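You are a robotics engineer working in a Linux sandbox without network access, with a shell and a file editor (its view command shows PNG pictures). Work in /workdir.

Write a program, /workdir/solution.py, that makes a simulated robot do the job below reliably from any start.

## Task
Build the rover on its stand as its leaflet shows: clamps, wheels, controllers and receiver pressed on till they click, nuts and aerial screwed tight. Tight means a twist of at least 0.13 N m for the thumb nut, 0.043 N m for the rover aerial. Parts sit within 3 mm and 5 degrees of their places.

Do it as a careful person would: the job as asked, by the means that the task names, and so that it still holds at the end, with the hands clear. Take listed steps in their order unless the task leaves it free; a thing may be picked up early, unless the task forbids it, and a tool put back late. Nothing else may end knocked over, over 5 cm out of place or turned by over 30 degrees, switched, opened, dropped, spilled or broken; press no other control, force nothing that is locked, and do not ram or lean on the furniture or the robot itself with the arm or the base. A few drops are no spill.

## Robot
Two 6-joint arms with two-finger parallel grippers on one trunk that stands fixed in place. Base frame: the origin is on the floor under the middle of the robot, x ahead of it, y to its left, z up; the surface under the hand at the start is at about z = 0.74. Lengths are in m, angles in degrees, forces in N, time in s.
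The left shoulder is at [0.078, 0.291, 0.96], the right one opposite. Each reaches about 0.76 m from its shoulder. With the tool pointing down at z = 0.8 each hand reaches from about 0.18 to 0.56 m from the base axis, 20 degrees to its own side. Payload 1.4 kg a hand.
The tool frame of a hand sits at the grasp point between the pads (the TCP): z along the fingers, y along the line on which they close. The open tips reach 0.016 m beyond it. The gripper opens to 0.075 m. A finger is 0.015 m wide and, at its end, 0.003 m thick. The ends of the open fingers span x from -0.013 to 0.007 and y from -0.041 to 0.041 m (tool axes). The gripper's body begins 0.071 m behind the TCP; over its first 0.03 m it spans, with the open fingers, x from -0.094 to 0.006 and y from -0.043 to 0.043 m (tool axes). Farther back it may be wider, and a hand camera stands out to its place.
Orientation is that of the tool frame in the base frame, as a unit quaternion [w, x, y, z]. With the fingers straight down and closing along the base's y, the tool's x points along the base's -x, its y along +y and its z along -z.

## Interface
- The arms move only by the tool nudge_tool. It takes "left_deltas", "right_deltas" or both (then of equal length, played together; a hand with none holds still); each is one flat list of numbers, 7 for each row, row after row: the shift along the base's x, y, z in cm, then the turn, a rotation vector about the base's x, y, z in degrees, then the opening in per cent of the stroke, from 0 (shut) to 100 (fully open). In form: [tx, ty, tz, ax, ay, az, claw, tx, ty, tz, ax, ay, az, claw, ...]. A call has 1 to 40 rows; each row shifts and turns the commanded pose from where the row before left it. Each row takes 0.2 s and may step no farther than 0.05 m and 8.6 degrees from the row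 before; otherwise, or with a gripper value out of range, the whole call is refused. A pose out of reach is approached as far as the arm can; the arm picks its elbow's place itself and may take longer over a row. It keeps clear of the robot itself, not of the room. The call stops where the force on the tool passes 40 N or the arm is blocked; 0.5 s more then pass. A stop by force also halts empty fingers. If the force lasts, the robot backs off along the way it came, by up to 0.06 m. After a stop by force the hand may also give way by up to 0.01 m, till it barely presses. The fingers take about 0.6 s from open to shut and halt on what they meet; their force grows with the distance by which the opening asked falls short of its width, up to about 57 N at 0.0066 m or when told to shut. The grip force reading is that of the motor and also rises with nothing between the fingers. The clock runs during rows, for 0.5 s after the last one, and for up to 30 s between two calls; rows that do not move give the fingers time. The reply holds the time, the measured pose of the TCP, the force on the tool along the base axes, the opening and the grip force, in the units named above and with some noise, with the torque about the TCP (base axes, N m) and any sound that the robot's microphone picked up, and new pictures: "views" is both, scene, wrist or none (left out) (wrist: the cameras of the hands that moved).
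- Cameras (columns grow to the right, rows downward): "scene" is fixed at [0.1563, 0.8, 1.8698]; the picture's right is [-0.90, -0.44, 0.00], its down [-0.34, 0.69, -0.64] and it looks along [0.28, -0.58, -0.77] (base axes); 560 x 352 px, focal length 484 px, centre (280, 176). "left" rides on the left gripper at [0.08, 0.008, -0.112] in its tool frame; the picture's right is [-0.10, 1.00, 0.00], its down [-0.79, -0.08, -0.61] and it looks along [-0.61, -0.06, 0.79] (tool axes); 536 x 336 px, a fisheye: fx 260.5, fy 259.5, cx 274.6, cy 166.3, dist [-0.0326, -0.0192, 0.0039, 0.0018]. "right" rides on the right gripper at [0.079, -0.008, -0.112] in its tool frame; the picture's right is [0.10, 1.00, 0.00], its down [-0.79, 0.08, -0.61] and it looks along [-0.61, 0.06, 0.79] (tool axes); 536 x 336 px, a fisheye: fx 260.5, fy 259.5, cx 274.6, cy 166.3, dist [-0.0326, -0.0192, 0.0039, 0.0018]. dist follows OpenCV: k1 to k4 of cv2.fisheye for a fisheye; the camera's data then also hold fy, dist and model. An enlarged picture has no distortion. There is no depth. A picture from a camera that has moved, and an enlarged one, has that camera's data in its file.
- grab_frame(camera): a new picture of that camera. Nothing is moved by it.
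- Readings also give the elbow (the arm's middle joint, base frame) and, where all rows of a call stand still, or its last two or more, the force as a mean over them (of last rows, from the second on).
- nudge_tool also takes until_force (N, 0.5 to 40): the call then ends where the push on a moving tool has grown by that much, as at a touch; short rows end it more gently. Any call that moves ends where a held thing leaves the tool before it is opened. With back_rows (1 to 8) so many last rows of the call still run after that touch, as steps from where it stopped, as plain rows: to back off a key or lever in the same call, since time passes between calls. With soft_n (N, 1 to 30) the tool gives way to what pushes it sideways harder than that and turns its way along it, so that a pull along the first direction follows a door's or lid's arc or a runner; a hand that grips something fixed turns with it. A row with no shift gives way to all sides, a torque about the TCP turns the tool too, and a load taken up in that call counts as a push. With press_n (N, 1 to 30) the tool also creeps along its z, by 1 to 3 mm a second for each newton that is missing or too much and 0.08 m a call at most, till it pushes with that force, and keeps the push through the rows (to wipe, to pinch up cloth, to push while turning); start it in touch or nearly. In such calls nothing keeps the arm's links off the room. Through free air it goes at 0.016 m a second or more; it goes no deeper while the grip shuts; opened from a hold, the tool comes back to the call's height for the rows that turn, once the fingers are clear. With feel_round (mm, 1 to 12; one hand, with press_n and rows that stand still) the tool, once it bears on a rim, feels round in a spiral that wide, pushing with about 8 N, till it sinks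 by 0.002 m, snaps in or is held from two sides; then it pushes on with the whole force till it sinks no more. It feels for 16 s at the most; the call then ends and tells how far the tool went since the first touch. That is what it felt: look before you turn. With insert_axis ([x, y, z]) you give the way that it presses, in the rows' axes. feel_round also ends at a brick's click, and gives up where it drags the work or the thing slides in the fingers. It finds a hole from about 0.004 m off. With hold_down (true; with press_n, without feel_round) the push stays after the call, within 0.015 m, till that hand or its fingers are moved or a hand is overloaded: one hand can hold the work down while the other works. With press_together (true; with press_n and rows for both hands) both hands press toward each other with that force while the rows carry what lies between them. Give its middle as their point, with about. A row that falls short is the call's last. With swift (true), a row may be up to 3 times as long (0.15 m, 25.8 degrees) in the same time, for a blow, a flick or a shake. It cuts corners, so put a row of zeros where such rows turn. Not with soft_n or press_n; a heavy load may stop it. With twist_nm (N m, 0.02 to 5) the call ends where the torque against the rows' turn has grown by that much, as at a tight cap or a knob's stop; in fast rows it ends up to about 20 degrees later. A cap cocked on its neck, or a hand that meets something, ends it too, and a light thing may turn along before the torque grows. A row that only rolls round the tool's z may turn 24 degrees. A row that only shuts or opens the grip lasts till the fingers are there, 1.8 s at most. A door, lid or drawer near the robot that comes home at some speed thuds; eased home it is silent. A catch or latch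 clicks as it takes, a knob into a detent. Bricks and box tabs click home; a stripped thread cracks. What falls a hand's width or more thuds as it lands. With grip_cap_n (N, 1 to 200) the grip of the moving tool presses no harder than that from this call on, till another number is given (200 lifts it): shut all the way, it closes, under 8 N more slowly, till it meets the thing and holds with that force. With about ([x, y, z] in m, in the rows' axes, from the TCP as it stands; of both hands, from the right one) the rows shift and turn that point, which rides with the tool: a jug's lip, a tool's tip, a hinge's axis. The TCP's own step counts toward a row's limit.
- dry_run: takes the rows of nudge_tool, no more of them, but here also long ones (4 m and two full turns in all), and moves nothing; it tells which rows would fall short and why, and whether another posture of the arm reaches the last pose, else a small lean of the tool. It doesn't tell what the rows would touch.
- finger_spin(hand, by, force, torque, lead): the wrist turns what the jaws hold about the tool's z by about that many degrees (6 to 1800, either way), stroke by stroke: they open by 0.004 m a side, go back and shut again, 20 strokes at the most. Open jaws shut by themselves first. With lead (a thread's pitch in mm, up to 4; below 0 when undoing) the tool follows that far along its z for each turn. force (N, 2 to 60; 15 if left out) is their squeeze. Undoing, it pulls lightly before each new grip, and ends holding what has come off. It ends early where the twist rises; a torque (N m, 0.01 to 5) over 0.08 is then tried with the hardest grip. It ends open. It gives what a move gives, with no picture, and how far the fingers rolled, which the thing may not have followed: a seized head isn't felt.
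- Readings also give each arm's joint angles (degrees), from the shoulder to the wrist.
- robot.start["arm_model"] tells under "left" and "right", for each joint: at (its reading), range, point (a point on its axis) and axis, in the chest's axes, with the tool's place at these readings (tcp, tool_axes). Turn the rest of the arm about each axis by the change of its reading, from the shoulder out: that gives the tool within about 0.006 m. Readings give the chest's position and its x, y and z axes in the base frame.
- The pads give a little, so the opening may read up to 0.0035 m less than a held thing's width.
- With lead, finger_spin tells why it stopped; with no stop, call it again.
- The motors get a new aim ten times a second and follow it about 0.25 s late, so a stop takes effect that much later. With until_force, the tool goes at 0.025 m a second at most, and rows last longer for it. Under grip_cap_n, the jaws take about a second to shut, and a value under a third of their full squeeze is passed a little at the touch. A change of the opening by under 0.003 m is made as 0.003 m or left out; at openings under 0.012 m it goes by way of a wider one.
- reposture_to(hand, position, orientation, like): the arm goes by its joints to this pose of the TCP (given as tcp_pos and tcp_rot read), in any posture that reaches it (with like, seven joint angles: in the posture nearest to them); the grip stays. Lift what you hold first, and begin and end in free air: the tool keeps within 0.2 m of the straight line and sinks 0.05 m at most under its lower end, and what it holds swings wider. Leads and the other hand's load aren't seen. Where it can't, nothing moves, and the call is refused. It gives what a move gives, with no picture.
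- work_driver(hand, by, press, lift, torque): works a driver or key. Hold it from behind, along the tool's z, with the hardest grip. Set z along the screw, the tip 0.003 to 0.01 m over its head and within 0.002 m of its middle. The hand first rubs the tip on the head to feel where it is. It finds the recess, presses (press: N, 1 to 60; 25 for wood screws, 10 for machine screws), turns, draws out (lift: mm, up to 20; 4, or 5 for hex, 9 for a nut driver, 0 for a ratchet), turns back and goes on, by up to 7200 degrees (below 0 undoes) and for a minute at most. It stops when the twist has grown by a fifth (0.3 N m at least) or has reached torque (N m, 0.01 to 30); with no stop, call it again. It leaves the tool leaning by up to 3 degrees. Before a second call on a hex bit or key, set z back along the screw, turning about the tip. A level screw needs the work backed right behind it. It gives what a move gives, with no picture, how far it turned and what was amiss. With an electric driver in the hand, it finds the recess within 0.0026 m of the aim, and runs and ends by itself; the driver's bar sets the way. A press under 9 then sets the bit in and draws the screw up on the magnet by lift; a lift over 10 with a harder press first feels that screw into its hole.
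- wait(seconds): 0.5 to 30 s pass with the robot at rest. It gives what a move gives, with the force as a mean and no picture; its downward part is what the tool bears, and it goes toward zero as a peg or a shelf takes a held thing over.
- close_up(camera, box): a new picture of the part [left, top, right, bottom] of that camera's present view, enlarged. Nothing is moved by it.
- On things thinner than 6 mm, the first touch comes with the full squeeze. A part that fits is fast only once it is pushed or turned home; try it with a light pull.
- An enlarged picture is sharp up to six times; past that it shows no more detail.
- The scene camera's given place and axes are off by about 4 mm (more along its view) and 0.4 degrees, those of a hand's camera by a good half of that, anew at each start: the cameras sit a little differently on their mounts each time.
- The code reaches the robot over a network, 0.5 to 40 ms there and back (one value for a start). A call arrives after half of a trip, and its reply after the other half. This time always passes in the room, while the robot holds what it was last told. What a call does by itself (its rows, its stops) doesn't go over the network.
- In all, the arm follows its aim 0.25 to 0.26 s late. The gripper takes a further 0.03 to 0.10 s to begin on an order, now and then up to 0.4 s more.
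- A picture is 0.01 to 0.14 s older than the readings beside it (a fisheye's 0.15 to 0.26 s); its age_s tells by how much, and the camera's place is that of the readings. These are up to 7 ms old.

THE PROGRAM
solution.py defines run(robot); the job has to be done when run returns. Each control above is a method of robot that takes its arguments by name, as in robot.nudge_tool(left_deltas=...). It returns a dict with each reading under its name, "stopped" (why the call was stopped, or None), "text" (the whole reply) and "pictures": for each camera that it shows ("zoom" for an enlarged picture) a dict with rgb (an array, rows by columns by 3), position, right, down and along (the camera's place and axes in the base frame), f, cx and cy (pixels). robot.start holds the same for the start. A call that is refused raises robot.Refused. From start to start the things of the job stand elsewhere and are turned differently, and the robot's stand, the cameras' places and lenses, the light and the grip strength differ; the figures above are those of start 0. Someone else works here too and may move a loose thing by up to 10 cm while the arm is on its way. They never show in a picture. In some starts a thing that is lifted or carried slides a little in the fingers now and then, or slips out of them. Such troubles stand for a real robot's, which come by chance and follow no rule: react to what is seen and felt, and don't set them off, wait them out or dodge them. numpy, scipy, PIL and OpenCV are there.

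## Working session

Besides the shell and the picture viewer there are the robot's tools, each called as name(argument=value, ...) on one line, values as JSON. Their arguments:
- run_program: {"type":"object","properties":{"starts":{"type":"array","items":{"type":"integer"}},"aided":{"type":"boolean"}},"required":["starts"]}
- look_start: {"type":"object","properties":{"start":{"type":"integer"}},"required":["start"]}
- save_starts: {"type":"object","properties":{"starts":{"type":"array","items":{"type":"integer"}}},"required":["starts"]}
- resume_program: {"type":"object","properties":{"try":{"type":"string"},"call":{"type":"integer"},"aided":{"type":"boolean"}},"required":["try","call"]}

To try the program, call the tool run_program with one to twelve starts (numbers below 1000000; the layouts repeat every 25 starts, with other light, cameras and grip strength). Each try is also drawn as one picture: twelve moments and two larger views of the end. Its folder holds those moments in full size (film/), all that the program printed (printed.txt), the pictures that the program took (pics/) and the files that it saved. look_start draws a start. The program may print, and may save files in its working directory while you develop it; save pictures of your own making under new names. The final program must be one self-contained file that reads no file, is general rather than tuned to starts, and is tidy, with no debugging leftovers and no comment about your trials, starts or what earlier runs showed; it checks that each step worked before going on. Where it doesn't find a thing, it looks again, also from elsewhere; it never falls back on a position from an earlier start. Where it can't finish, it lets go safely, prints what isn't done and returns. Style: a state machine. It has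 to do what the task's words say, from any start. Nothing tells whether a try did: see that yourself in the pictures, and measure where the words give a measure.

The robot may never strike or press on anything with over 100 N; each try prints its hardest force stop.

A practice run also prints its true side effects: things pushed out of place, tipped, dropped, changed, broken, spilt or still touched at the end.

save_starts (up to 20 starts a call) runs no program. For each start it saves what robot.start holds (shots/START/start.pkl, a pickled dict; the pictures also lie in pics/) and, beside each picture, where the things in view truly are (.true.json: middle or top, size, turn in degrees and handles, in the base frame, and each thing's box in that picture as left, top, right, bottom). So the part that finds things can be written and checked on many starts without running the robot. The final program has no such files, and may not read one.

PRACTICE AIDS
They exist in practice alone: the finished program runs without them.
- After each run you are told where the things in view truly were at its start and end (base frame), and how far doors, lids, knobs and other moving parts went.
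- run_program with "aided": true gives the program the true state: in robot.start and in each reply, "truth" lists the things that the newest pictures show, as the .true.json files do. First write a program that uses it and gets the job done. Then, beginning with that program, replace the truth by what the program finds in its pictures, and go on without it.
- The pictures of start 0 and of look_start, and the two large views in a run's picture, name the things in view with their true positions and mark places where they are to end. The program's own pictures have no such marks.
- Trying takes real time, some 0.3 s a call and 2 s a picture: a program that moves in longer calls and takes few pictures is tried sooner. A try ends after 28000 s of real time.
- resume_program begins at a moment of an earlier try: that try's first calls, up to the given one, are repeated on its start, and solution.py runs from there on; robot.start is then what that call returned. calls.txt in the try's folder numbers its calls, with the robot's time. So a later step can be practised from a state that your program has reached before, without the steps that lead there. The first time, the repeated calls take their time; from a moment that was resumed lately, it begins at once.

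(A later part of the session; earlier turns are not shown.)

```bash
cd /workdir; ls; ls runs | tail -20; wc -l src/*.py
```

```text
dev
pics
runs
shots
solution.py
src
start0
025_start31
025_start32
025_start33
025_start34
025_start35
025_start36
026_start35
027_start35
028_start50
028_start51
028_start52
028_start53
028_start54
028_start55
028_start56
028_start57
028_start58
028_start59
028_start60
028_start61
   179 src/a_geometry.py
   128 src/b_models.py
   267 src/c_vision.py
   272 src/d_arms.py
   174 src/e_world.py
   343 src/f_plan.py
   305 src/g_job.py
   483 src/h_skills.py
   217 src/i_machine.py
  2368 total
```

```bash
cd /workdir; cat src/h_skills.py
```

```text
from g_job import *  #dev


# ---------------------------------------------------------------- handling parts

SQUEEZE = {'aerial': 25, 'nut': 25}
LIGHT_GRIP = 10
FENCED = ('battery', 'controller', 'receiver')
ALIKE_BOTH_WAYS = ('clamp', 'deck', 'receiver')


def size_of(thing):
    return np.linalg.norm(SURFACES[thing.name], axis=1).max()


class Fitting:
    """The moves that bring a held part into its seat: goal is its pose there, way the side from which it comes."""

    def __init__(self, arm, seat, goal, base):
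        self.arm, self.seat, self.thing, self.goal = arm, seat, arm.load, goal
        self.in_base, self.way = inv(base) @ goal, base[:3, :3] @ seat.way
        self.misses, self.offset, self.sighted = 0, np.zeros(3), False

    def sight_line(self):
        """The direction across the way in along which the camera looks, and so tells places worst."""
        ray = (self.goal - self.arm.pose @ self.arm.mount)[:3, 3]
        ray -= self.way * (ray @ self.way)
        return ray / np.linalg.norm(ray)

    def entered(self):
        return -5 * MM < self.height() < self.seat.inside

    def part(self, height):
        return nudged(self.goal @ shift(z=np.interp(height / MM, *self.seat.sway)), height * self.way + self.offset)

    def tool(self, height):
        return self.part(height) @ inv(self.thing.local)

    def height(self):
        return (self.thing.pose - self.goal)[:3, 3] @ self.way

    def aside(self):
        return (self.thing.pose - self.part(self.height()))[:3, 3]

    def hover(self, height):
        self.arm.line(self.tool(height), 0.004, 0)
        self.arm.settle(self.tool(height), 0.7 + 1.5 * np.abs(self.way), self.thing.local)

    def push(self, force, inward=0.0):
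        """Pushes the part toward its seat, and back along its own axis."""
        self.arm.lean_on(self.arm.pose, -force * self.way - inward * self.goal[:3, 2], self.thing.pose[:3, 3], still=0)

    def advance(self):
        """Moves the part in until it is home or stuck. A motor that rests on the wall is slid off it."""
        while self.height() > MM:
            target = max(self.height() - 7 * MM, -2.5 * MM)
            self.arm.follow([self.tool(h) for h in np.linspace(self.height(), target, 5)[1:]], 0)
            say('     advance', self.height() / MM, self.aside() / MM)  #dev
            on_wall = self.seat.name == 'motor' and abs(self.height() / MM - WALL_TOP) < 2.7
            for force in ((0.7, 2.5), (2.5, 1.5)) if on_wall else ((3,),):
                if self.height() > target + 3.5 * MM:
                    self.push(*force)
                    say('     pushed ', force, self.height() / MM, self.aside() / MM)  #dev
            if self.height() > target + 3.5 * MM:
                return

    def peck(self, tries):
        """Sets the part in. Where it meets a rim, it is lifted and set down anew, ever farther round the aim."""
        for _ in range(tries):
            self.hover(min(self.height(), self.seat.rim) + 3.5 * MM)
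            self.advance()
            if self.height() < self.seat.inside:
                return
            self.arm.allow_for(-self.aside())
            self.misses += 1
            line = self.sight_line()
            axes = np.array([1.6 * line, 0.7 * np.cross(self.way, line)])
            self.offset = np.clip(0.35 * (self.misses - 1), 0, 2.5) * MM * rz(137 * self.misses)[:2, 0] @ axes

    def tip_in(self, corner):
        """Dips one corner of a flat-bottomed part into its fence, pushes it into the fence's corner and lays it flat."""
        arm, rim, size = self.arm, self.seat.rim, self.thing.solids[0].corners[:, :2].max(0)
        point, slopes, outward = np.r_[size * corner, 0], np.degrees(2 * MM / size) * corner, np.r_[corner, 0]

        def tool(share, inset, height):
            tilted = pose(rx(-share * slopes[1]) @ ry(share * slopes[0]), point - inset * outward + UP * height)
            return self.goal @ tilted @ pose(None, -point) @ inv(self.thing.local)

        arm.line(nudged(arm.pose, UP * max(rim + 2 * MM - self.height(), 0)), still=0)
        arm.line(tool(1, 1.8 * MM, rim + 2 * MM), 0.005, 0)
        arm.settle(tool(1, 1.8 * MM, rim + 2 * MM), (1, 1, 1.3), self.thing.local @ pose(None, point))
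        arm.line(tool(1, 1.8 * MM, rim - 3.5 * MM), 0.002, 0)
        say('     dipped', move(inv(self.goal) @ self.thing.pose, point) / MM - point / MM)  #dev
        sideways, at = self.goal[:3, :3] @ outward * 1.3, move(self.goal, point)
        arm.lean_on(tool(1, 0, rim - 3 * MM), sideways, at, steps=3, still=0)
        say('     cornered', move(inv(self.goal) @ self.thing.pose, point) / MM - point / MM)  #dev
        arm.send([arm.pushing(tool(k, 0, rim - 3 * MM), sideways - 2.5 * (1 - k) * UP, at) for k in np.linspace(0.85, 0, 6)])
        say('     flat', six_numbers(inv(self.goal) @ self.thing.pose))  #dev
        arm.send([arm.pushing(self.tool(0), 0.5 * sideways - 3.5 * UP, self.goal[:3, 3], twist)
                  for twist in (0.2, 0.2, -0.2, -0.2, 0)])
        say('     twisted', six_numbers(inv(self.goal) @ self.thing.pose))  #dev

    def corners(self):
        """The part's corners, those farthest from the hand first."""
        toward = (self.goal[:3, :3].T @ self.arm.pose[:3, 2])[:2]
        return sorted(np.array([(1, 1), (1, -1), (-1, 1), (-1, -1)]), key=lambda corner: -corner @ toward)

    def caught(self):
        """Whether a threaded part sits over its stud: leaned on from two sides, it stays where it is."""
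        start, line, places = self.arm.pose, self.sight_line(), []
        for side in (1, -1):
            self.arm.lean_on(start, 2 * side * line - UP, self.thing.pose[:3, 3], steps=4, still=0)
            places.append(self.thing.pose[:3, 3])
        middle = nudged(start, np.mean(places, axis=0) - move(start @ self.thing.local, np.zeros(3)))
        self.arm.lean_on(middle, -UP, self.thing.pose[:3, 3], still=0)
        say('     caught', (places[0] - places[1]) / MM, self.height() / MM, self.aside() / MM)  #dev
        return abs((places[0] - places[1]) @ line) < 5 * MM

    def start_thread(self):
        """Gives a threaded part its first clockwise turn, with a light grip; tells whether it then sits on its stud."""
        arm = self.arm
        if not self.caught():
            return False
        arm.popped = False
        arm.open_to(0, 1, grip_cap_n=LIGHT_GRIP)
        axis, start = pose(None, self.thing.pose[:3, 3]), arm.pose
        arm.follow([nudged(axis @ pose(rz(-a)) @ inv(axis) @ start, -2.5 * MM * UP) for a in range(5, FIRST_TURN + 1, 5)])
        if arm.popped and not self.caught():
            arm.open_to(0, 1, grip_cap_n=SQUEEZE[self.thing.name])
            return False
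        return True


class Handler(Workbench):
    """Takes parts, lays them down, fits and fastens them."""

    def sight(self, thing, view, guess, covariance, tries=30):
        """A thing's pose as a view shows it near a guess, and how sure that is."""
        others, guess = self.bodies(view, thing), inv(view.pose) @ guess
        fit = locate(view, thing.solids, guess, covariance, others, tries)
        trace(thing.name, view, fit, thing.solids, others, guess, likelihood(view, thing.solids, fit, others))  #dev
        return view.pose @ fit.pose, likelihood(view, thing.solids, fit, others)

    def resting(self, thing):
        """How a loose thing should lie, going by where it was last seen, and how far it may differ from that."""
        M, rest, far = thing.pose, thing.rest, thing.spread
        racks = [t for t in self.things if t.name == 'rack' and t not in (thing, thing.home)]
        under = [move(inv(t.pose) @ M, SURFACES[thing.name])[:, :2] / MM - (53, 0) for t in racks]
        if rest is None or any((np.abs(p) < (86, 48)).all(1).any() for p in under):
            return M, doubt([2, 2, far / 2 + 1, far, far, 2.5], level(M))
        M = pose(rz(heading((M @ inv(rest))[:, 0])), (*M[:2, 3], TABLE + rest[2, 3])) @ pose(rest[:3, :3])
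        height = 0.7 + 3 * np.linalg.norm((M - self.chassis.pose)[:3, 3])
        return M, doubt([0.4, 0.4, far / 2 + 1, far, far, height], level(M))

    def refresh(self, thing, view, least=0.36):
        """Takes a loose thing's pose from a view; tells whether it was found there."""
        if thing.name == 'aerial' and thing.home and self.refresh(thing.home, view):
            thing.put(thing.home.pose @ thing.rest)
            thing.spread = 1.0
        guess, covariance = self.resting(thing)
        M, sure = self.sight(thing, view, guess, covariance + view.arm.calibration.doubt(view, guess))
        if thing.name in ALIKE_BOTH_WAYS and thing.spread > 3:
            middle = move(M, thing.solids[0].centre)
            turned = pose(rz(180), middle) @ pose(None, -middle) @ M
            other = self.sight(thing, view, turned, doubt([1, 1, 2, 2, 2, 1.5], level(turned)), 8)
            M, sure = max((M, sure), other, key=lambda seen: seen[1])
        if sure < least:
            return False
        for t in self.things:
            if t.home is thing and t.spread > 4:
                t.put(M @ inv(thing.pose) @ t.pose)
        thing.put(M)
        thing.spread = 2.0
        return True

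    def in_sight(self, arm, M, thing):
        return self.openness(arm, M, move(thing.pose, SURFACES[thing.name][::9]), thing)

    def inspect(self, thing, carry=None):
        """Looks at a part and its neighbours, if it can from the side that the hand will come from; tells whether it is there."""
        stances = []
        if carry:
            M = nudged(carry.take.tool, -0.09 * carry.take.tool[:3, 2])
            M[2, 3] += max(0, TABLE + HEADROOM - move(M, hand_shape(STROKE)[2])[:, 2].min())
            stances = [(carry.arm, M)] if carry.arm.room(M) > 2 and self.in_sight(carry.arm, M, thing) > 0.6 else []
        for arm, M in (stances + self.viewpoints(move(thing.pose, SURFACES[thing.name][::9]), thing))[:2]:
            arm.claw = 100.0
            self.travel(arm, M, 2)
            view = arm.look(thing.pose[:3, 3], 0.11)
            for t in self.things:
                if t.parent is None and t not in (self.chassis, thing) and t.spread > 4 \
                        and view.inside(view.pixel(move(inv(view.pose), t.pose[:3, 3])), 30):
                    self.refresh(t, view, 0.5)
            if self.refresh(thing, view):
                return True
        return False

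    def last_look(self, arm, thing):
        """Looks at a part from just before it, unless something hides it; tells whether it is still there."""
        return self.in_sight(arm, arm.pose, thing) < 0.45 or self.refresh(thing, arm.look(thing.pose[:3, 3], size_of(thing) + 0.02))

    def take(self, arm, hold):
        """Picks a part up; tells whether it was still there."""
        thing, way = hold.thing, way_out(hold.tool)
        tool_in_part, likeness = inv(thing.pose) @ hold.tool, inv(thing.pose) @ hold.part
        arm.claw = 100 * hold.opening / STROKE
        arm.tried.append(hold.tool)
        above = nudged(hold.tool, HOVER * way)
        if np.abs(gap(arm.pose, above)[:3]).max() > 25 or np.abs(gap(arm.pose, above)[3:5]).max() > 90:
            self.travel(arm, above, 0)
        else:
            arm.line(nudged(above, UP * 0.01), 0.025, 0)
        arm.line(nudged(hold.tool, 0.7 * HOVER * way), still=2)
        if not self.last_look(arm, thing):
            return False
        self.pinch(arm, hold, thing.pose @ tool_in_part, thing.pose @ likeness, way)
        arm.line(nudged(arm.pose, UP * 0.015), 0.005, 0)
        arm.line(nudged(arm.pose, UP * 0.03), still=2)
        self.feel_load(arm.look(thing.pose[:3, 3], size_of(thing) + 0.01))
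        return True

    def pinch(self, arm, hold, tool, part, way):
        """Comes along a way to the pose tool and shuts on the part, which the fingers then set straight."""
        thing = hold.thing
        arm.follow([nudged(tool, k * HOVER * way) for k in (0.55, 0.55, 0.4, 0.25, 0.1, 0)], 0)
        arm.settle(tool, (1.2, 1.2, 1.3), tries=4)
        arm.open_to(0, 4, grip_cap_n=SQUEEZE.get(thing.name, 200))
        say('   grip', arm.width / MM, 'for', hold.width / MM, gap(tool, arm.pose))  #dev
        if not -3 * MM < arm.width - hold.width < 4 * MM:
            thing.spread = 5.0
            raise Trouble(f'the fingers missed the {thing.name}')
        miss = six_numbers(inv(tool) @ arm.pose) * (0, 1, 0, 1, 0, 1)
        thing.put(arm.pose @ inv(tool @ small_pose(miss)) @ part, arm)
        arm.load, thing.gripped = thing, thing.local

    def feel_load(self, view):
        """Takes from a hand's view how its part sits in the fingers: as it was gripped, unless it has plainly slid."""
        arm, thing = view.arm, view.arm.load
        at, pitch = inv(thing.gripped) @ pose(None, PAD), 1 if thing.name in THREADS else 3
        best = self.sight(thing, view, arm.pose @ thing.gripped, doubt([0.7, pitch, 0.7, 1, 0.5, 1], at), 15)
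        for sigmas, tries, below, gain in (([1.2, 6, 1.2, 2.5, 0.7, 2.5], 20, 0.85, 0.04), ([2, 10, 2, 4, 1, 4], 50, 0.45, 0.06)):
            if best[1] < below:
                slid = self.sight(thing, view, thing.pose, doubt(sigmas, at), tries)
                if slid[1] > max(best[1] + gain, 0.36):
                    best, thing.gripped = slid, inv(arm.pose) @ slid[0]
        if best[1] > 0.28:
            thing.put(best[0], arm)

    def draw_back(self, arm, opening):
        """Eases off, opens the fingers and takes them away."""
        start = arm.pose
        arm.line(start, still=0)
        arm.open_to(opening, 2)
        arm.follow([nudged(start, d * MM * way_out(start)) for d in (3, 7, 12, 20, 32, 45)], 2)

    def let_go(self, arm, opening, parent=None):
        arm.load.put(arm.load.pose, parent)
        arm.load = None
        self.draw_back(arm, opening)

    def lay_down(self, arm, hold):
        thing = arm.load
        self.travel(arm, nudged(hold.part @ inv(thing.local), UP * 0.04), 2)
        self.feel_load(arm.look(thing.pose[:3, 3], size_of(thing) + 0.01))
        tool = hold.part @ inv(thing.local)
        for _ in range(4):
            arm.line(nudged(tool, UP * 0.015), still=0)
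            arm.settle(nudged(tool, UP * 0.015), (1, 1, 3), thing.local, tries=3 if thing.home else 0)
            arm.line(nudged(tool, -UP * 3 * MM), 0.005)
            if gap(tool, arm.pose)[5] < 4:
                break
        self.let_go(arm, hold.opening)
        thing.spread = 4.0

    def drag(self, thing):
        """Drags a part that no grip can reach to a nearer or freer place."""
        plan = best_drag(self.arms, thing, self.points(thing), self.later_points(thing))
        if plan is None:
            raise Trouble(f'the {thing.name} is out of reach')
        (arm, path, force), before = plan, thing.pose
        arm.claw = 0.0
        self.travel(arm, nudged(path[0], UP * 0.028), 2)
        self.last_look(arm, thing)
        path = nudged(path, (thing.pose - before)[:3, 3])
        start, ahead = path[0], move(path[-1], PAD) - move(path[0], PAD)
        above, ahead = nudged(start, UP * (4 if force else 11) * MM), ahead / np.linalg.norm(ahead)
        arm.tried.append(start)
        arm.line(above, 0.008, 0)
        arm.settle(above, (1.5, 1.5, 2))
        arm.line(start, 0.003, 0)
        arm.lean_on(start, -force * UP, move(start, PAD), still=0)
        arm.send([arm.pushing(M, max(force, 0.7) * (0.7 * ahead - UP), move(M, PAD)) for M in path[1:]], 1)
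        say('   dragged', force, gap(path[-1], arm.pose), gap(start, path[-1])[3:])  #dev
        thing.put(nudged(thing.pose, (move(arm.pose, PAD) - move(start, PAD)) * (1, 1, 0)))
        arm.lean_on(arm.pose, np.zeros(3), move(arm.pose, PAD), still=0)
        arm.line(nudged(arm.pose, UP * 0.03 - 0.005 * ahead), 0.006)

    # ------------------------------------------------------------ fitting and fastening

    def sight_base(self, seat, view):
        """The pose of the thing that a seat is on, as a view shows it, or None."""
        base, chassis = self.base_of(seat), self.sight_chassis(view)
        if chassis is None or base is self.chassis:
            return chassis
        M, sure = self.sight(base, view, chassis @ base.local, doubt([0.15, 0.15, 0.3, 0.4, 0.4, 0.3]), 3)
        return M if sure > 0.35 else chassis @ base.local

    def correction(self, seat, arm):
        """The motion from where a seat is taken to be to where the arm's camera shows it."""
        base = self.base_of(seat).pose
        seen = self.sight_base(seat, arm.look((base @ seat.home)[:3, 3], 0.1))
        return np.eye(4) if seen is None else seen @ inv(base)

    def aim(self, fitting, radius):
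        """Looks at the held part and its seat together."""
        arm = fitting.arm
        view = arm.look(fitting.goal[:3, 3] + fitting.seat.rim * fitting.way, radius)
        self.feel_load(view)
        base = self.sight_base(fitting.seat, view)
        if base is not None:
            fitting.goal, fitting.sighted = base @ fitting.in_base, True
        tool = fitting.goal @ inv(fitting.thing.local)
        say('   aim', fitting.height() / MM, fitting.aside() / MM, 'room', arm.room(tool), clearance(tool, arm.width + MM, self.points()) / MM)  #dev
        if fitting.height() > fitting.seat.inside and (arm.room(tool, LOW[2]) < -4 or clearance(tool, arm.width + MM, self.points()) < -2 * MM):
            raise Trouble(f'the {fitting.thing.name} sits badly in the fingers')

    def secure(self, fitting, radius):
        """Makes sure of a part that seems to have entered its seat, before the fingers leave it; tells whether it has."""
        arm, finish = fitting.arm, fitting.seat.finish
        if finish == 'click':
            arm.press(arm.pose, -fitting.way, fitting.thing.pose[:3, 3])
        if finish == 'screw' and not fitting.start_thread():
            arm.line(nudged(arm.pose, UP * (fitting.seat.rim + 0.004 - fitting.height())), 0.004, 2)
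        elif finish != 'click' or arm.clicked:
            return True
        self.aim(fitting, radius)
        return False

    def insert(self, fitting):
        """Brings the held part before its seat and sets it in."""
        arm, seat, radius = fitting.arm, fitting.seat, 0.025 + size_of(fitting.thing)
        arm.tried.append(fitting.tool(0))
        self.travel(arm, nudged(fitting.tool(seat.rim + 0.012), 0.02 * UP), 2)
        self.aim(fitting, 0.11)
        arm.line(fitting.tool(seat.rim + 0.006), 0.008, 2)
        self.aim(fitting, radius)
        if not fitting.sighted:
            raise Trouble(f'the seat of the {seat.name} cannot be seen')
        for attempt in range(6):
            if seat.name in FENCED and attempt % 3 < 2:
                fitting.tip_in(fitting.corners()[attempt % 3])
            else:
                fitting.peck(3)
            fitting.push(1)
            arm.send([], 1)
            self.aim(fitting, radius)
            if arm.clicked or fitting.entered() and (self.secure(fitting, radius) or attempt > 2 and seat.finish == 'click'):
                return
        raise Trouble(f'the {seat.name} does not go into its seat')

    def misfit(self, seat, arm):
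        """Looks at a part in its seat. Returns how proud it stands (mm), how far aside (mm) and how far it leans; or None.
        One view tells distance poorly, so the part is first looked for on the line along which it went in."""
        thing, base = seat.thing, self.base_of(seat)
        view = arm.look(thing.pose[:3, 3], 0.03 + size_of(thing))
        seen = self.sight_base(seat, view)
        if seen is None:
            return None
        guess = seen @ inv(base.pose) @ thing.pose
        home = min(seen @ seat.home @ likenesses(thing.name), key=lambda M: np.abs(M - guess).sum())
        in_line = nudged(home, seen[:3, :3] @ seat.way * max((inv(seen) @ guess - seat.home)[:3, 3] @ seat.way, 0) / 2)
        M, sure = self.sight(thing, view, in_line, doubt([1, 1, 1, *(0.6 + 3 * np.abs(seat.way))], level(in_line)), 12)
        for sigmas, tries in (([3, 3, 2, 1.5, 1.5, 2.5], 20), ([8, 8, 8, 5, 5, 5], 60)):
            if sure < 0.6:
                other = self.sight(thing, view, guess, doubt(sigmas, level(guess)), tries)
                M, sure = other if other[1] > sure + 0.08 else (M, sure)
        if sure < 0.35:
            return None
        M = inv(seen) @ M
        thing.put(base.pose @ M, self.chassis)
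        off, lean = (M - seat.home)[:3, 3] / MM, np.degrees(np.arccos(min(M[:3, 2] @ seat.home[:3, 2], 1)))
        say('   MISFIT', seat.name, off, lean, sure)  #dev
        return off @ seat.way, np.linalg.norm(np.cross(off, seat.way)), lean

    def squeeze(self, seat):
        """Presses a wheel home by shutting the fingers on it and the wall behind it; returns the arm that did it."""
        thing, base = seat.thing, self.chassis.pose
        proud = np.clip((inv(base) @ thing.pose - seat.home)[:3, 3] @ seat.way, MM, seat.rim)
        thing.put(base @ nudged(seat.home, proud * seat.way), self.chassis)
        hub = seat.home[:3, 3] + (proud + 10 * MM) * seat.way
        arm, tool, opening = next(vices(self.arms, base, hub, self.points()), (None,) * 3)
        if arm is None:
            return self.poke(seat, PRESSES)
        arm.tried.append(tool)
        arm.claw, arm.clicked = 100 * (opening + 4 * MM) / STROKE, False
        self.travel(arm, nudged(tool, HOVER * way_out(tool)), 2)
        tool = self.correction(seat, arm) @ tool
        arm.follow([nudged(tool, d * MM * way_out(tool)) for d in (40, 32, 24)], 0)
        arm.claw = 100 * (opening + MM) / STROKE
        arm.line(nudged(tool, 0.019 * way_out(tool)), still=0)
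        arm.settle(nudged(tool, 0.019 * way_out(tool)), (1.2, 2, 3))
        arm.follow([nudged(tool, d * MM * way_out(tool)) for d in (15, 10, 5, 0)], 0)
        arm.settle(tool, (1.5, 2.5, 1.5), tries=4)
        say('   vice', gap(tool, arm.pose), opening / MM, arm.width / MM, turn_vector(tool[:3, :3] @ np.diag([-1, 1, -1.0])))  #dev
        if gap(tool, arm.pose)[5] < 5.5:
            arm.open_to(opening - 0.02, 6, grip_cap_n=200)
        say('   squeezed', gap(tool, arm.pose), arm.width / MM, arm.clicked)  #dev
        self.draw_back(arm, opening + MM)
        return arm

    def poke(self, seat, forces):
        """Presses a part home with the shut fingers; returns the arm that did it."""
        thing, base = seat.thing, self.base_of(seat).pose
        way, home = base[:3, :3] @ seat.way, base @ seat.home
        point = home[:3, 3] + way * (move(pose(home[:3, :3]), SURFACES[thing.name]) @ way).max()
        proud = max((thing.pose - home)[:3, 3] @ way, 0)
        arm, tool = next(pokes(self.arms, point, -way, self.points(thing), min(max(forces), 26)), (None, None))
        if arm is None:
            raise Trouble(f'there is no room to press on the {thing.name}')
        arm.tried.append(tool)
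        arm.claw, arm.clicked = 0.0, False
        self.travel(arm, nudged(tool, way * (proud + 0.015) + UP * 0.02), 2)
        seen = self.correction(seat, arm)
        tool, point = seen @ tool, move(seen, point)
        arm.line(nudged(tool, way * (proud + 0.004)), 0.006, 0)
        arm.settle(nudged(tool, way * (proud + 0.004)), (1.5, 1.5, 1.5))
        arm.line(tool, 0.003, 0)
        arm.press(tool, -way, point, forces)
        arm.line(nudged(tool, way * 0.015), 0.004, 0)
        arm.claw = 70.0
        arm.line(nudged(tool, way * 0.02 + UP * 0.025), still=2)
        thing.put(home, self.chassis)
        return arm

    def stroke(self, arm, path, width, grip, **options):
        """Grips a threaded part, turns it along a path of tool poses and goes back with open fingers. Returns the
        share of the path that it got through and why it was stopped, if it was; or None if the hand has strayed."""
        arm.settle(path[0], (1.5, 1.5, 1.8), tries=2)
        arm.open_to(0, 1, grip_cap_n=grip)
        held = abs(arm.width - width) < 3 * MM
        at = gap(path[0], arm.pose)  #dev
        stopped = arm.send(arm.led([nudged(M, -UP * (2 + grip / 15) * MM) for M in path[1:]]), **options) if held else None
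        k = int(np.argmin([abs(gap(arm.pose, M)[2]) for M in path]))
        say('   stroke grip', grip, 'w', arm.width / MM, 'at', at[3:], 'end', k, len(path), gap(path[k], arm.pose), 'T', arm.torque, stopped)  #dev
        arm.open_to(width + 0.008, 1)
        if not held or np.abs(gap(path[k], arm.pose)[3:]).max() > 9:
            return None
        arm.follow(path[k::-1], 0)
        return k / (len(path) - 1), stopped

    def screw(self, seat):
        """Runs a threaded part down with a light grip, and tightens it with one that slips before the thread strips.
        A hand that strays comes anew, for a shorter arc. Returns the arm, and whether the part resisted twice running."""
        thread, base, width = THREADS[seat.name], self.base_of(seat).pose, GRIPS[seat.name][0].width
        arm, arc = best_arc(self.arms, Station(seat.name, base @ seat.home, self.points(seat.thing), UP))
        if len(arc) < 3:
            raise Trouble(f'there is no room to turn the {seat.name}')
        rise = UP * thread.pitch * MM / 360
        left, resisted = np.clip((seat.thing.pose - base @ seat.home)[2, 3], 0, thread.length * MM) / rise[2], 0
        for attempt in range(4):
            trim = min(attempt, (len(arc) - 3) // 2)
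            arm.claw = 100 * (width + 0.008) / STROKE
            self.travel(arm, nudged(arc[trim], max(left, 0) * rise + 0.035 * way_out(arc[trim])), 2)
            tools = self.correction(seat, arm) @ arc[trim:len(arc) - trim]
            path = np.array([tools[0]] + [M for A, B in zip(tools, tools[1:]) for M in steps_between(A, B, 1, 8)])
            arm.line(nudged(path[0], max(left, 0) * rise + 0.01 * way_out(path[0])), 0.008, 0)
            arm.settle(nudged(path[0], max(left, 0) * rise + 0.01 * way_out(path[0])), (2, 2, 3))
            arm.line(nudged(path[0], max(left, 0) * rise), 0.005, 0)
            say('   ARC', arm.hand, len(tools), np.degrees(np.arccos(-tools[0][2, 2])), left * rise[2] / MM, arm.joints(tools)[:, 2].min())  #dev
            while left > -900 and resisted < 2:
                options = {'twist_nm': 1.15 * thread.tight} if left <= 400 else {}
                turned = self.stroke(arm, nudged(path, max(left, 0) * rise), width, thread.grip if options else LIGHT_GRIP, **options)
                if not turned:
                    break
                share, stopped = turned
                resisted = resisted + 1 if options and stopped and 'left the tool' not in stopped else 0
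                left -= max(share * 15 * (len(tools) - 1), 15)
                say('     left', left)  #dev
            arm.follow([nudged(arm.pose, d * MM * way_out(arm.pose)) for d in (5, 12, 20, 32, 45)], 2)
            if turned:
                break
        seat.thing.put(base @ nudged(seat.home, max(left, 0) * rise * (resisted < 2)), self.chassis)
        return arm, resisted == 2
```

```bash
cd /workdir; cat src/i_machine.py; cat /tmp/s.sh; cat /tmp/l.sh
```

```text
from h_skills import *  #dev


# ---------------------------------------------------------------- the state machine

MOST_STATES_A_STEP = 60
MOST_FASTENINGS = 4


class Builder(Handler):
    """Each state is a method that does one stage of the work and returns the name of the next state."""

    def __init__(self, robot):
        super().__init__(robot)
        self.state, self.ready, self.visits, self.tidied = 'survey', False, 0, []
        self.seat = self.carry = self.fitting = self.watcher = self.chosen = self.last_seen = None
        self.fastenings = self.searches = 0

    def run(self):
        while self.state != 'end':
            self.visits += 1
            if self.visits == MOST_STATES_A_STEP:
                self.state = 'finish'
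            say('STATE', self.state, self.seat and self.seats.index(self.seat), self.seat and self.seat.name); checkpoint(self, self.state)  #dev
            try:
                self.state = getattr(self, 'do_' + self.state)()
            except (Trouble, self.robot.Refused) as trouble:
                say('TROUBLE', trouble)  #dev
                print(f'Setback: {trouble}')
                self.state = 'recover' if self.visits < MOST_STATES_A_STEP else 'end'
        undone = [seat.name for seat in self.seats if not seat.done]
        print('Not done: ' + ', '.join(undone) if undone else 'The rover is built.')

    def forget(self, thing):
        self.things.remove(thing)
        self.last_seen, self.chosen = thing.pose[:3, 3], None
        if thing.home in self.things and not any(t.home is thing.home for t in self.loose(thing.name)):
            self.things.remove(thing.home)
        return 'search'

    def do_survey(self):
        self.look_from_above()
        if not self.frame:
            self.look_from_above()
        return 'calibrate' if self.frame else 'finish'

    def do_calibrate(self):
        for arm in self.arms:
            if len(arm.calibration.sights) < 4 and self.calibrate(arm) < 4 and self.calibrate(arm) < 2:
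                return 'finish'
        self.sweep(KINDS)
        self.ready = True
        return 'tidy'

    def do_tidy(self):
        """While the chassis is bare, parts are dragged clear that could not be reached later."""
        self.visits, self.searches = 0, 0
        parts = [t for t in self.things if t.name in GRIPS and t.rest is not None and not t.home]
        for thing in sorted(parts, key=lambda t: stretch(t.pose[:3, 3])):
            if self.tidied.count(thing.name) < 8 and self.awkward(thing):
                self.tidied.append(thing.name)
                self.chosen = thing
                return 'drag'
        return 'choose'

    def do_choose(self):
        self.seat = next((seat for seat in self.seats if not seat.done), None)
        self.visits, self.fastenings, self.searches, self.chosen = 0, 0, 0, None
        for arm in self.arms:
            arm.tried = []
        return 'plan' if self.seat else 'finish'

    def do_search(self):
        names = [self.seat.name] if self.seat else self.missing()
        if self.last_seen is not None:
            self.look_round(self.last_seen)
        self.last_seen, self.searches = None, self.searches + 1
        if self.searches % 2 == 0:
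            self.sweep(names)
        if set(names) & set(self.missing()):
            self.look_from_above()
        self.sweep(names)
        return 'plan' if not self.seat or self.loose(self.seat.name) else 'finish'

    def do_plan(self):
        if not self.seat:
            return 'tidy'
        parts = self.loose(self.seat.name)
        if not parts:
            return 'search'
        this_side = [t for t in parts if (t.pose - self.chassis.pose)[1, 3] * self.seat.way[1] > 0]
        choices = [[self.chosen] if self.chosen else [], this_side, parts]
        self.carry = next(filter(None, (self.route(choice, self.seat) for choice in choices if choice)), None)
        if not self.carry:
            self.chosen = min(parts, key=lambda t: stretch(t.pose[:3, 3]))
            lying = all(t.rest is not None and not t.home for t in parts)
            return 'drag' if lying and any(target.can_take(self.arms) for target in self.targets(self.seat)) else 'finish'
        thing, inspected = self.carry.take.thing, self.carry.take.thing is self.chosen
        say('   ROUTE', self.carry.arm.hand, self.carry.take.width / MM, 'staged' if self.carry.staged else '', self.carry.cost, thing.pose[:3, 3] / MM)  #dev
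        self.chosen = thing
        return 'take' if inspected and thing.spread < 3 else 'inspect'

    def do_inspect(self):
        return 'plan' if self.inspect(self.chosen, self.carry) else self.forget(self.chosen)

    def do_drag(self):
        if self.chosen.spread > 3:
            return 'plan' if self.inspect(self.chosen) else self.forget(self.chosen)
        self.drag(self.chosen)
        return self.forget(self.chosen)

    def do_take(self):
        if not self.take(self.carry.arm, self.carry.take):
            return self.forget(self.chosen)
        return 'stage' if self.carry.staged else 'fit'

    def do_stage(self):
        self.lay_down(self.carry.arm, self.carry.leave)
        self.chosen.home, self.chosen.rest = None, KINDS[self.chosen.name].rests[0]
        return 'plan'

    def do_fit(self):
        arm, seat = self.carry.arm, self.seat
        self.fitting = fitting = Fitting(arm, seat, self.carry.leave.part, self.base_of(seat).pose)
        arm.clicked = False
        self.insert(fitting)
        if seat.name == 'wheel':
            arm.sag = arm.sag * (1, 0, 1) - MM * fitting.way
        seat.thing, seat.fast, self.watcher, self.fitting = arm.load, arm.clicked or seat.finish == 'rest', arm, None
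        arm.tried = []
        self.let_go(arm, self.carry.leave.opening, self.chassis)
        return 'check'

    def do_check(self):
        seat, thing = self.seat, self.seat.thing
        misfit = self.misfit(seat, self.watcher)
        for arm, M in [] if misfit else self.viewpoints(move(thing.pose, SURFACES[thing.name][::9]), thing)[:4]:
            if not misfit:
                self.travel(arm, M, 2)
                misfit = self.misfit(seat, arm)
        if not misfit and not (seat.fast and seat.finish != 'rest'):
            seat.thing = None
            return self.forget(thing)
        proud, aside, lean = misfit or (0, 0, 0)
        spent = self.fastenings == MOST_FASTENINGS
        slack = 1.8 if spent or seat.finish != 'rest' else 1
        if (seat.fast or spent) and abs(proud) < 2.4 * slack and aside < 2.6 * slack and lean < 4.5 * slack:
            return 'accept'
        if proud < 18 and aside < 10 and not spent:
            return 'fasten'
        if seat.fast and seat.finish != 'rest':
            return 'finish'
        thing.put(thing.pose)
        thing.home, thing.rest, seat.thing, self.chosen, self.fastenings = None, None, None, thing, 0
        return 'plan'

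    def do_accept(self):
        seat = self.seat
        if not seat.fast:
            print(f'The {seat.name} is in its place, but it was not felt or heard to go home.')
        seat.thing.put(self.base_of(seat).pose @ seat.home, self.chassis)
        seat.done = True
        self.frame += [seat.thing] if seat.name == 'deck' else []
        return 'choose'

    def do_fasten(self):
        seat = self.seat
        self.fastenings += 1
        if seat.finish == 'screw':
            self.watcher, seat.fast = self.screw(seat)
        elif seat.finish == 'squeeze' and self.fastenings != 3:
            self.watcher = self.squeeze(seat)
        else:
            self.watcher = self.poke(seat, (2, 4) if seat.finish == 'rest' else PRESSES)
        seat.fast |= seat.finish != 'screw' and self.watcher.clicked
        return 'check'

    def do_recover(self):
        """Frees the hands: a part that is still held goes back to where it was taken, or to its staging place."""
        if not self.ready:
            return 'survey'
        arm, fitting, self.fitting = self.carry and self.carry.arm, self.fitting, None
        if arm and arm.load:
            thing = arm.load
            arm.send([], 3)
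            if arm.width < 0.55 * self.carry.take.width:
                thing.put(thing.pose)
                arm.load, thing.home = None, None
                self.back_off()
                return self.forget(thing)
            if fitting and fitting.height() < self.seat.rim + 0.004:
                arm.line(nudged(arm.pose, fitting.way * (self.seat.rim + 0.006 - fitting.height())), 0.005)
            if self.carry.staged:
                return 'stage'
            self.lay_down(arm, self.carry.take)
        else:
            self.back_off()
        return 'check' if self.seat and self.seat.thing else 'plan'

    def back_off(self):
        for arm in self.arms:
            if arm.pose[2, 3] < TABLE + 0.12 and not arm.load:
                arm.open_to(min(arm.width + 0.008, STROKE))
                arm.line(nudged(arm.pose, HOVER * way_out(arm.pose)), 0.008, 2)

    def do_finish(self):
        for arm in self.arms:
            if arm.load:
                self.lay_down(arm, self.carry.leave if self.carry.staged else self.carry.take)
        self.back_off()
        for arm in self.arms:
            self.park(arm)
        return 'end'


def run(robot):
    Builder(robot).run()
#!/bin/bash
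# s.sh run start seat [pattern]
awk -v s="$3" '/STATE/{p=($5==s)} p' /workdir/runs/$1_start$2/log.txt | grep -E "${4:-.}" | sed 's/  */ /g' | cut -c1-${W:-150}
# l.sh run start from to : list traces
ls /workdir/runs/$1_start$2/tr/*.jpg | awk -F/ -v a=$3 -v b=$4 '{n=substr($NF,1,4)+0; if(n>=a&&n<=b) print}' | grep "${5:-.}"
```

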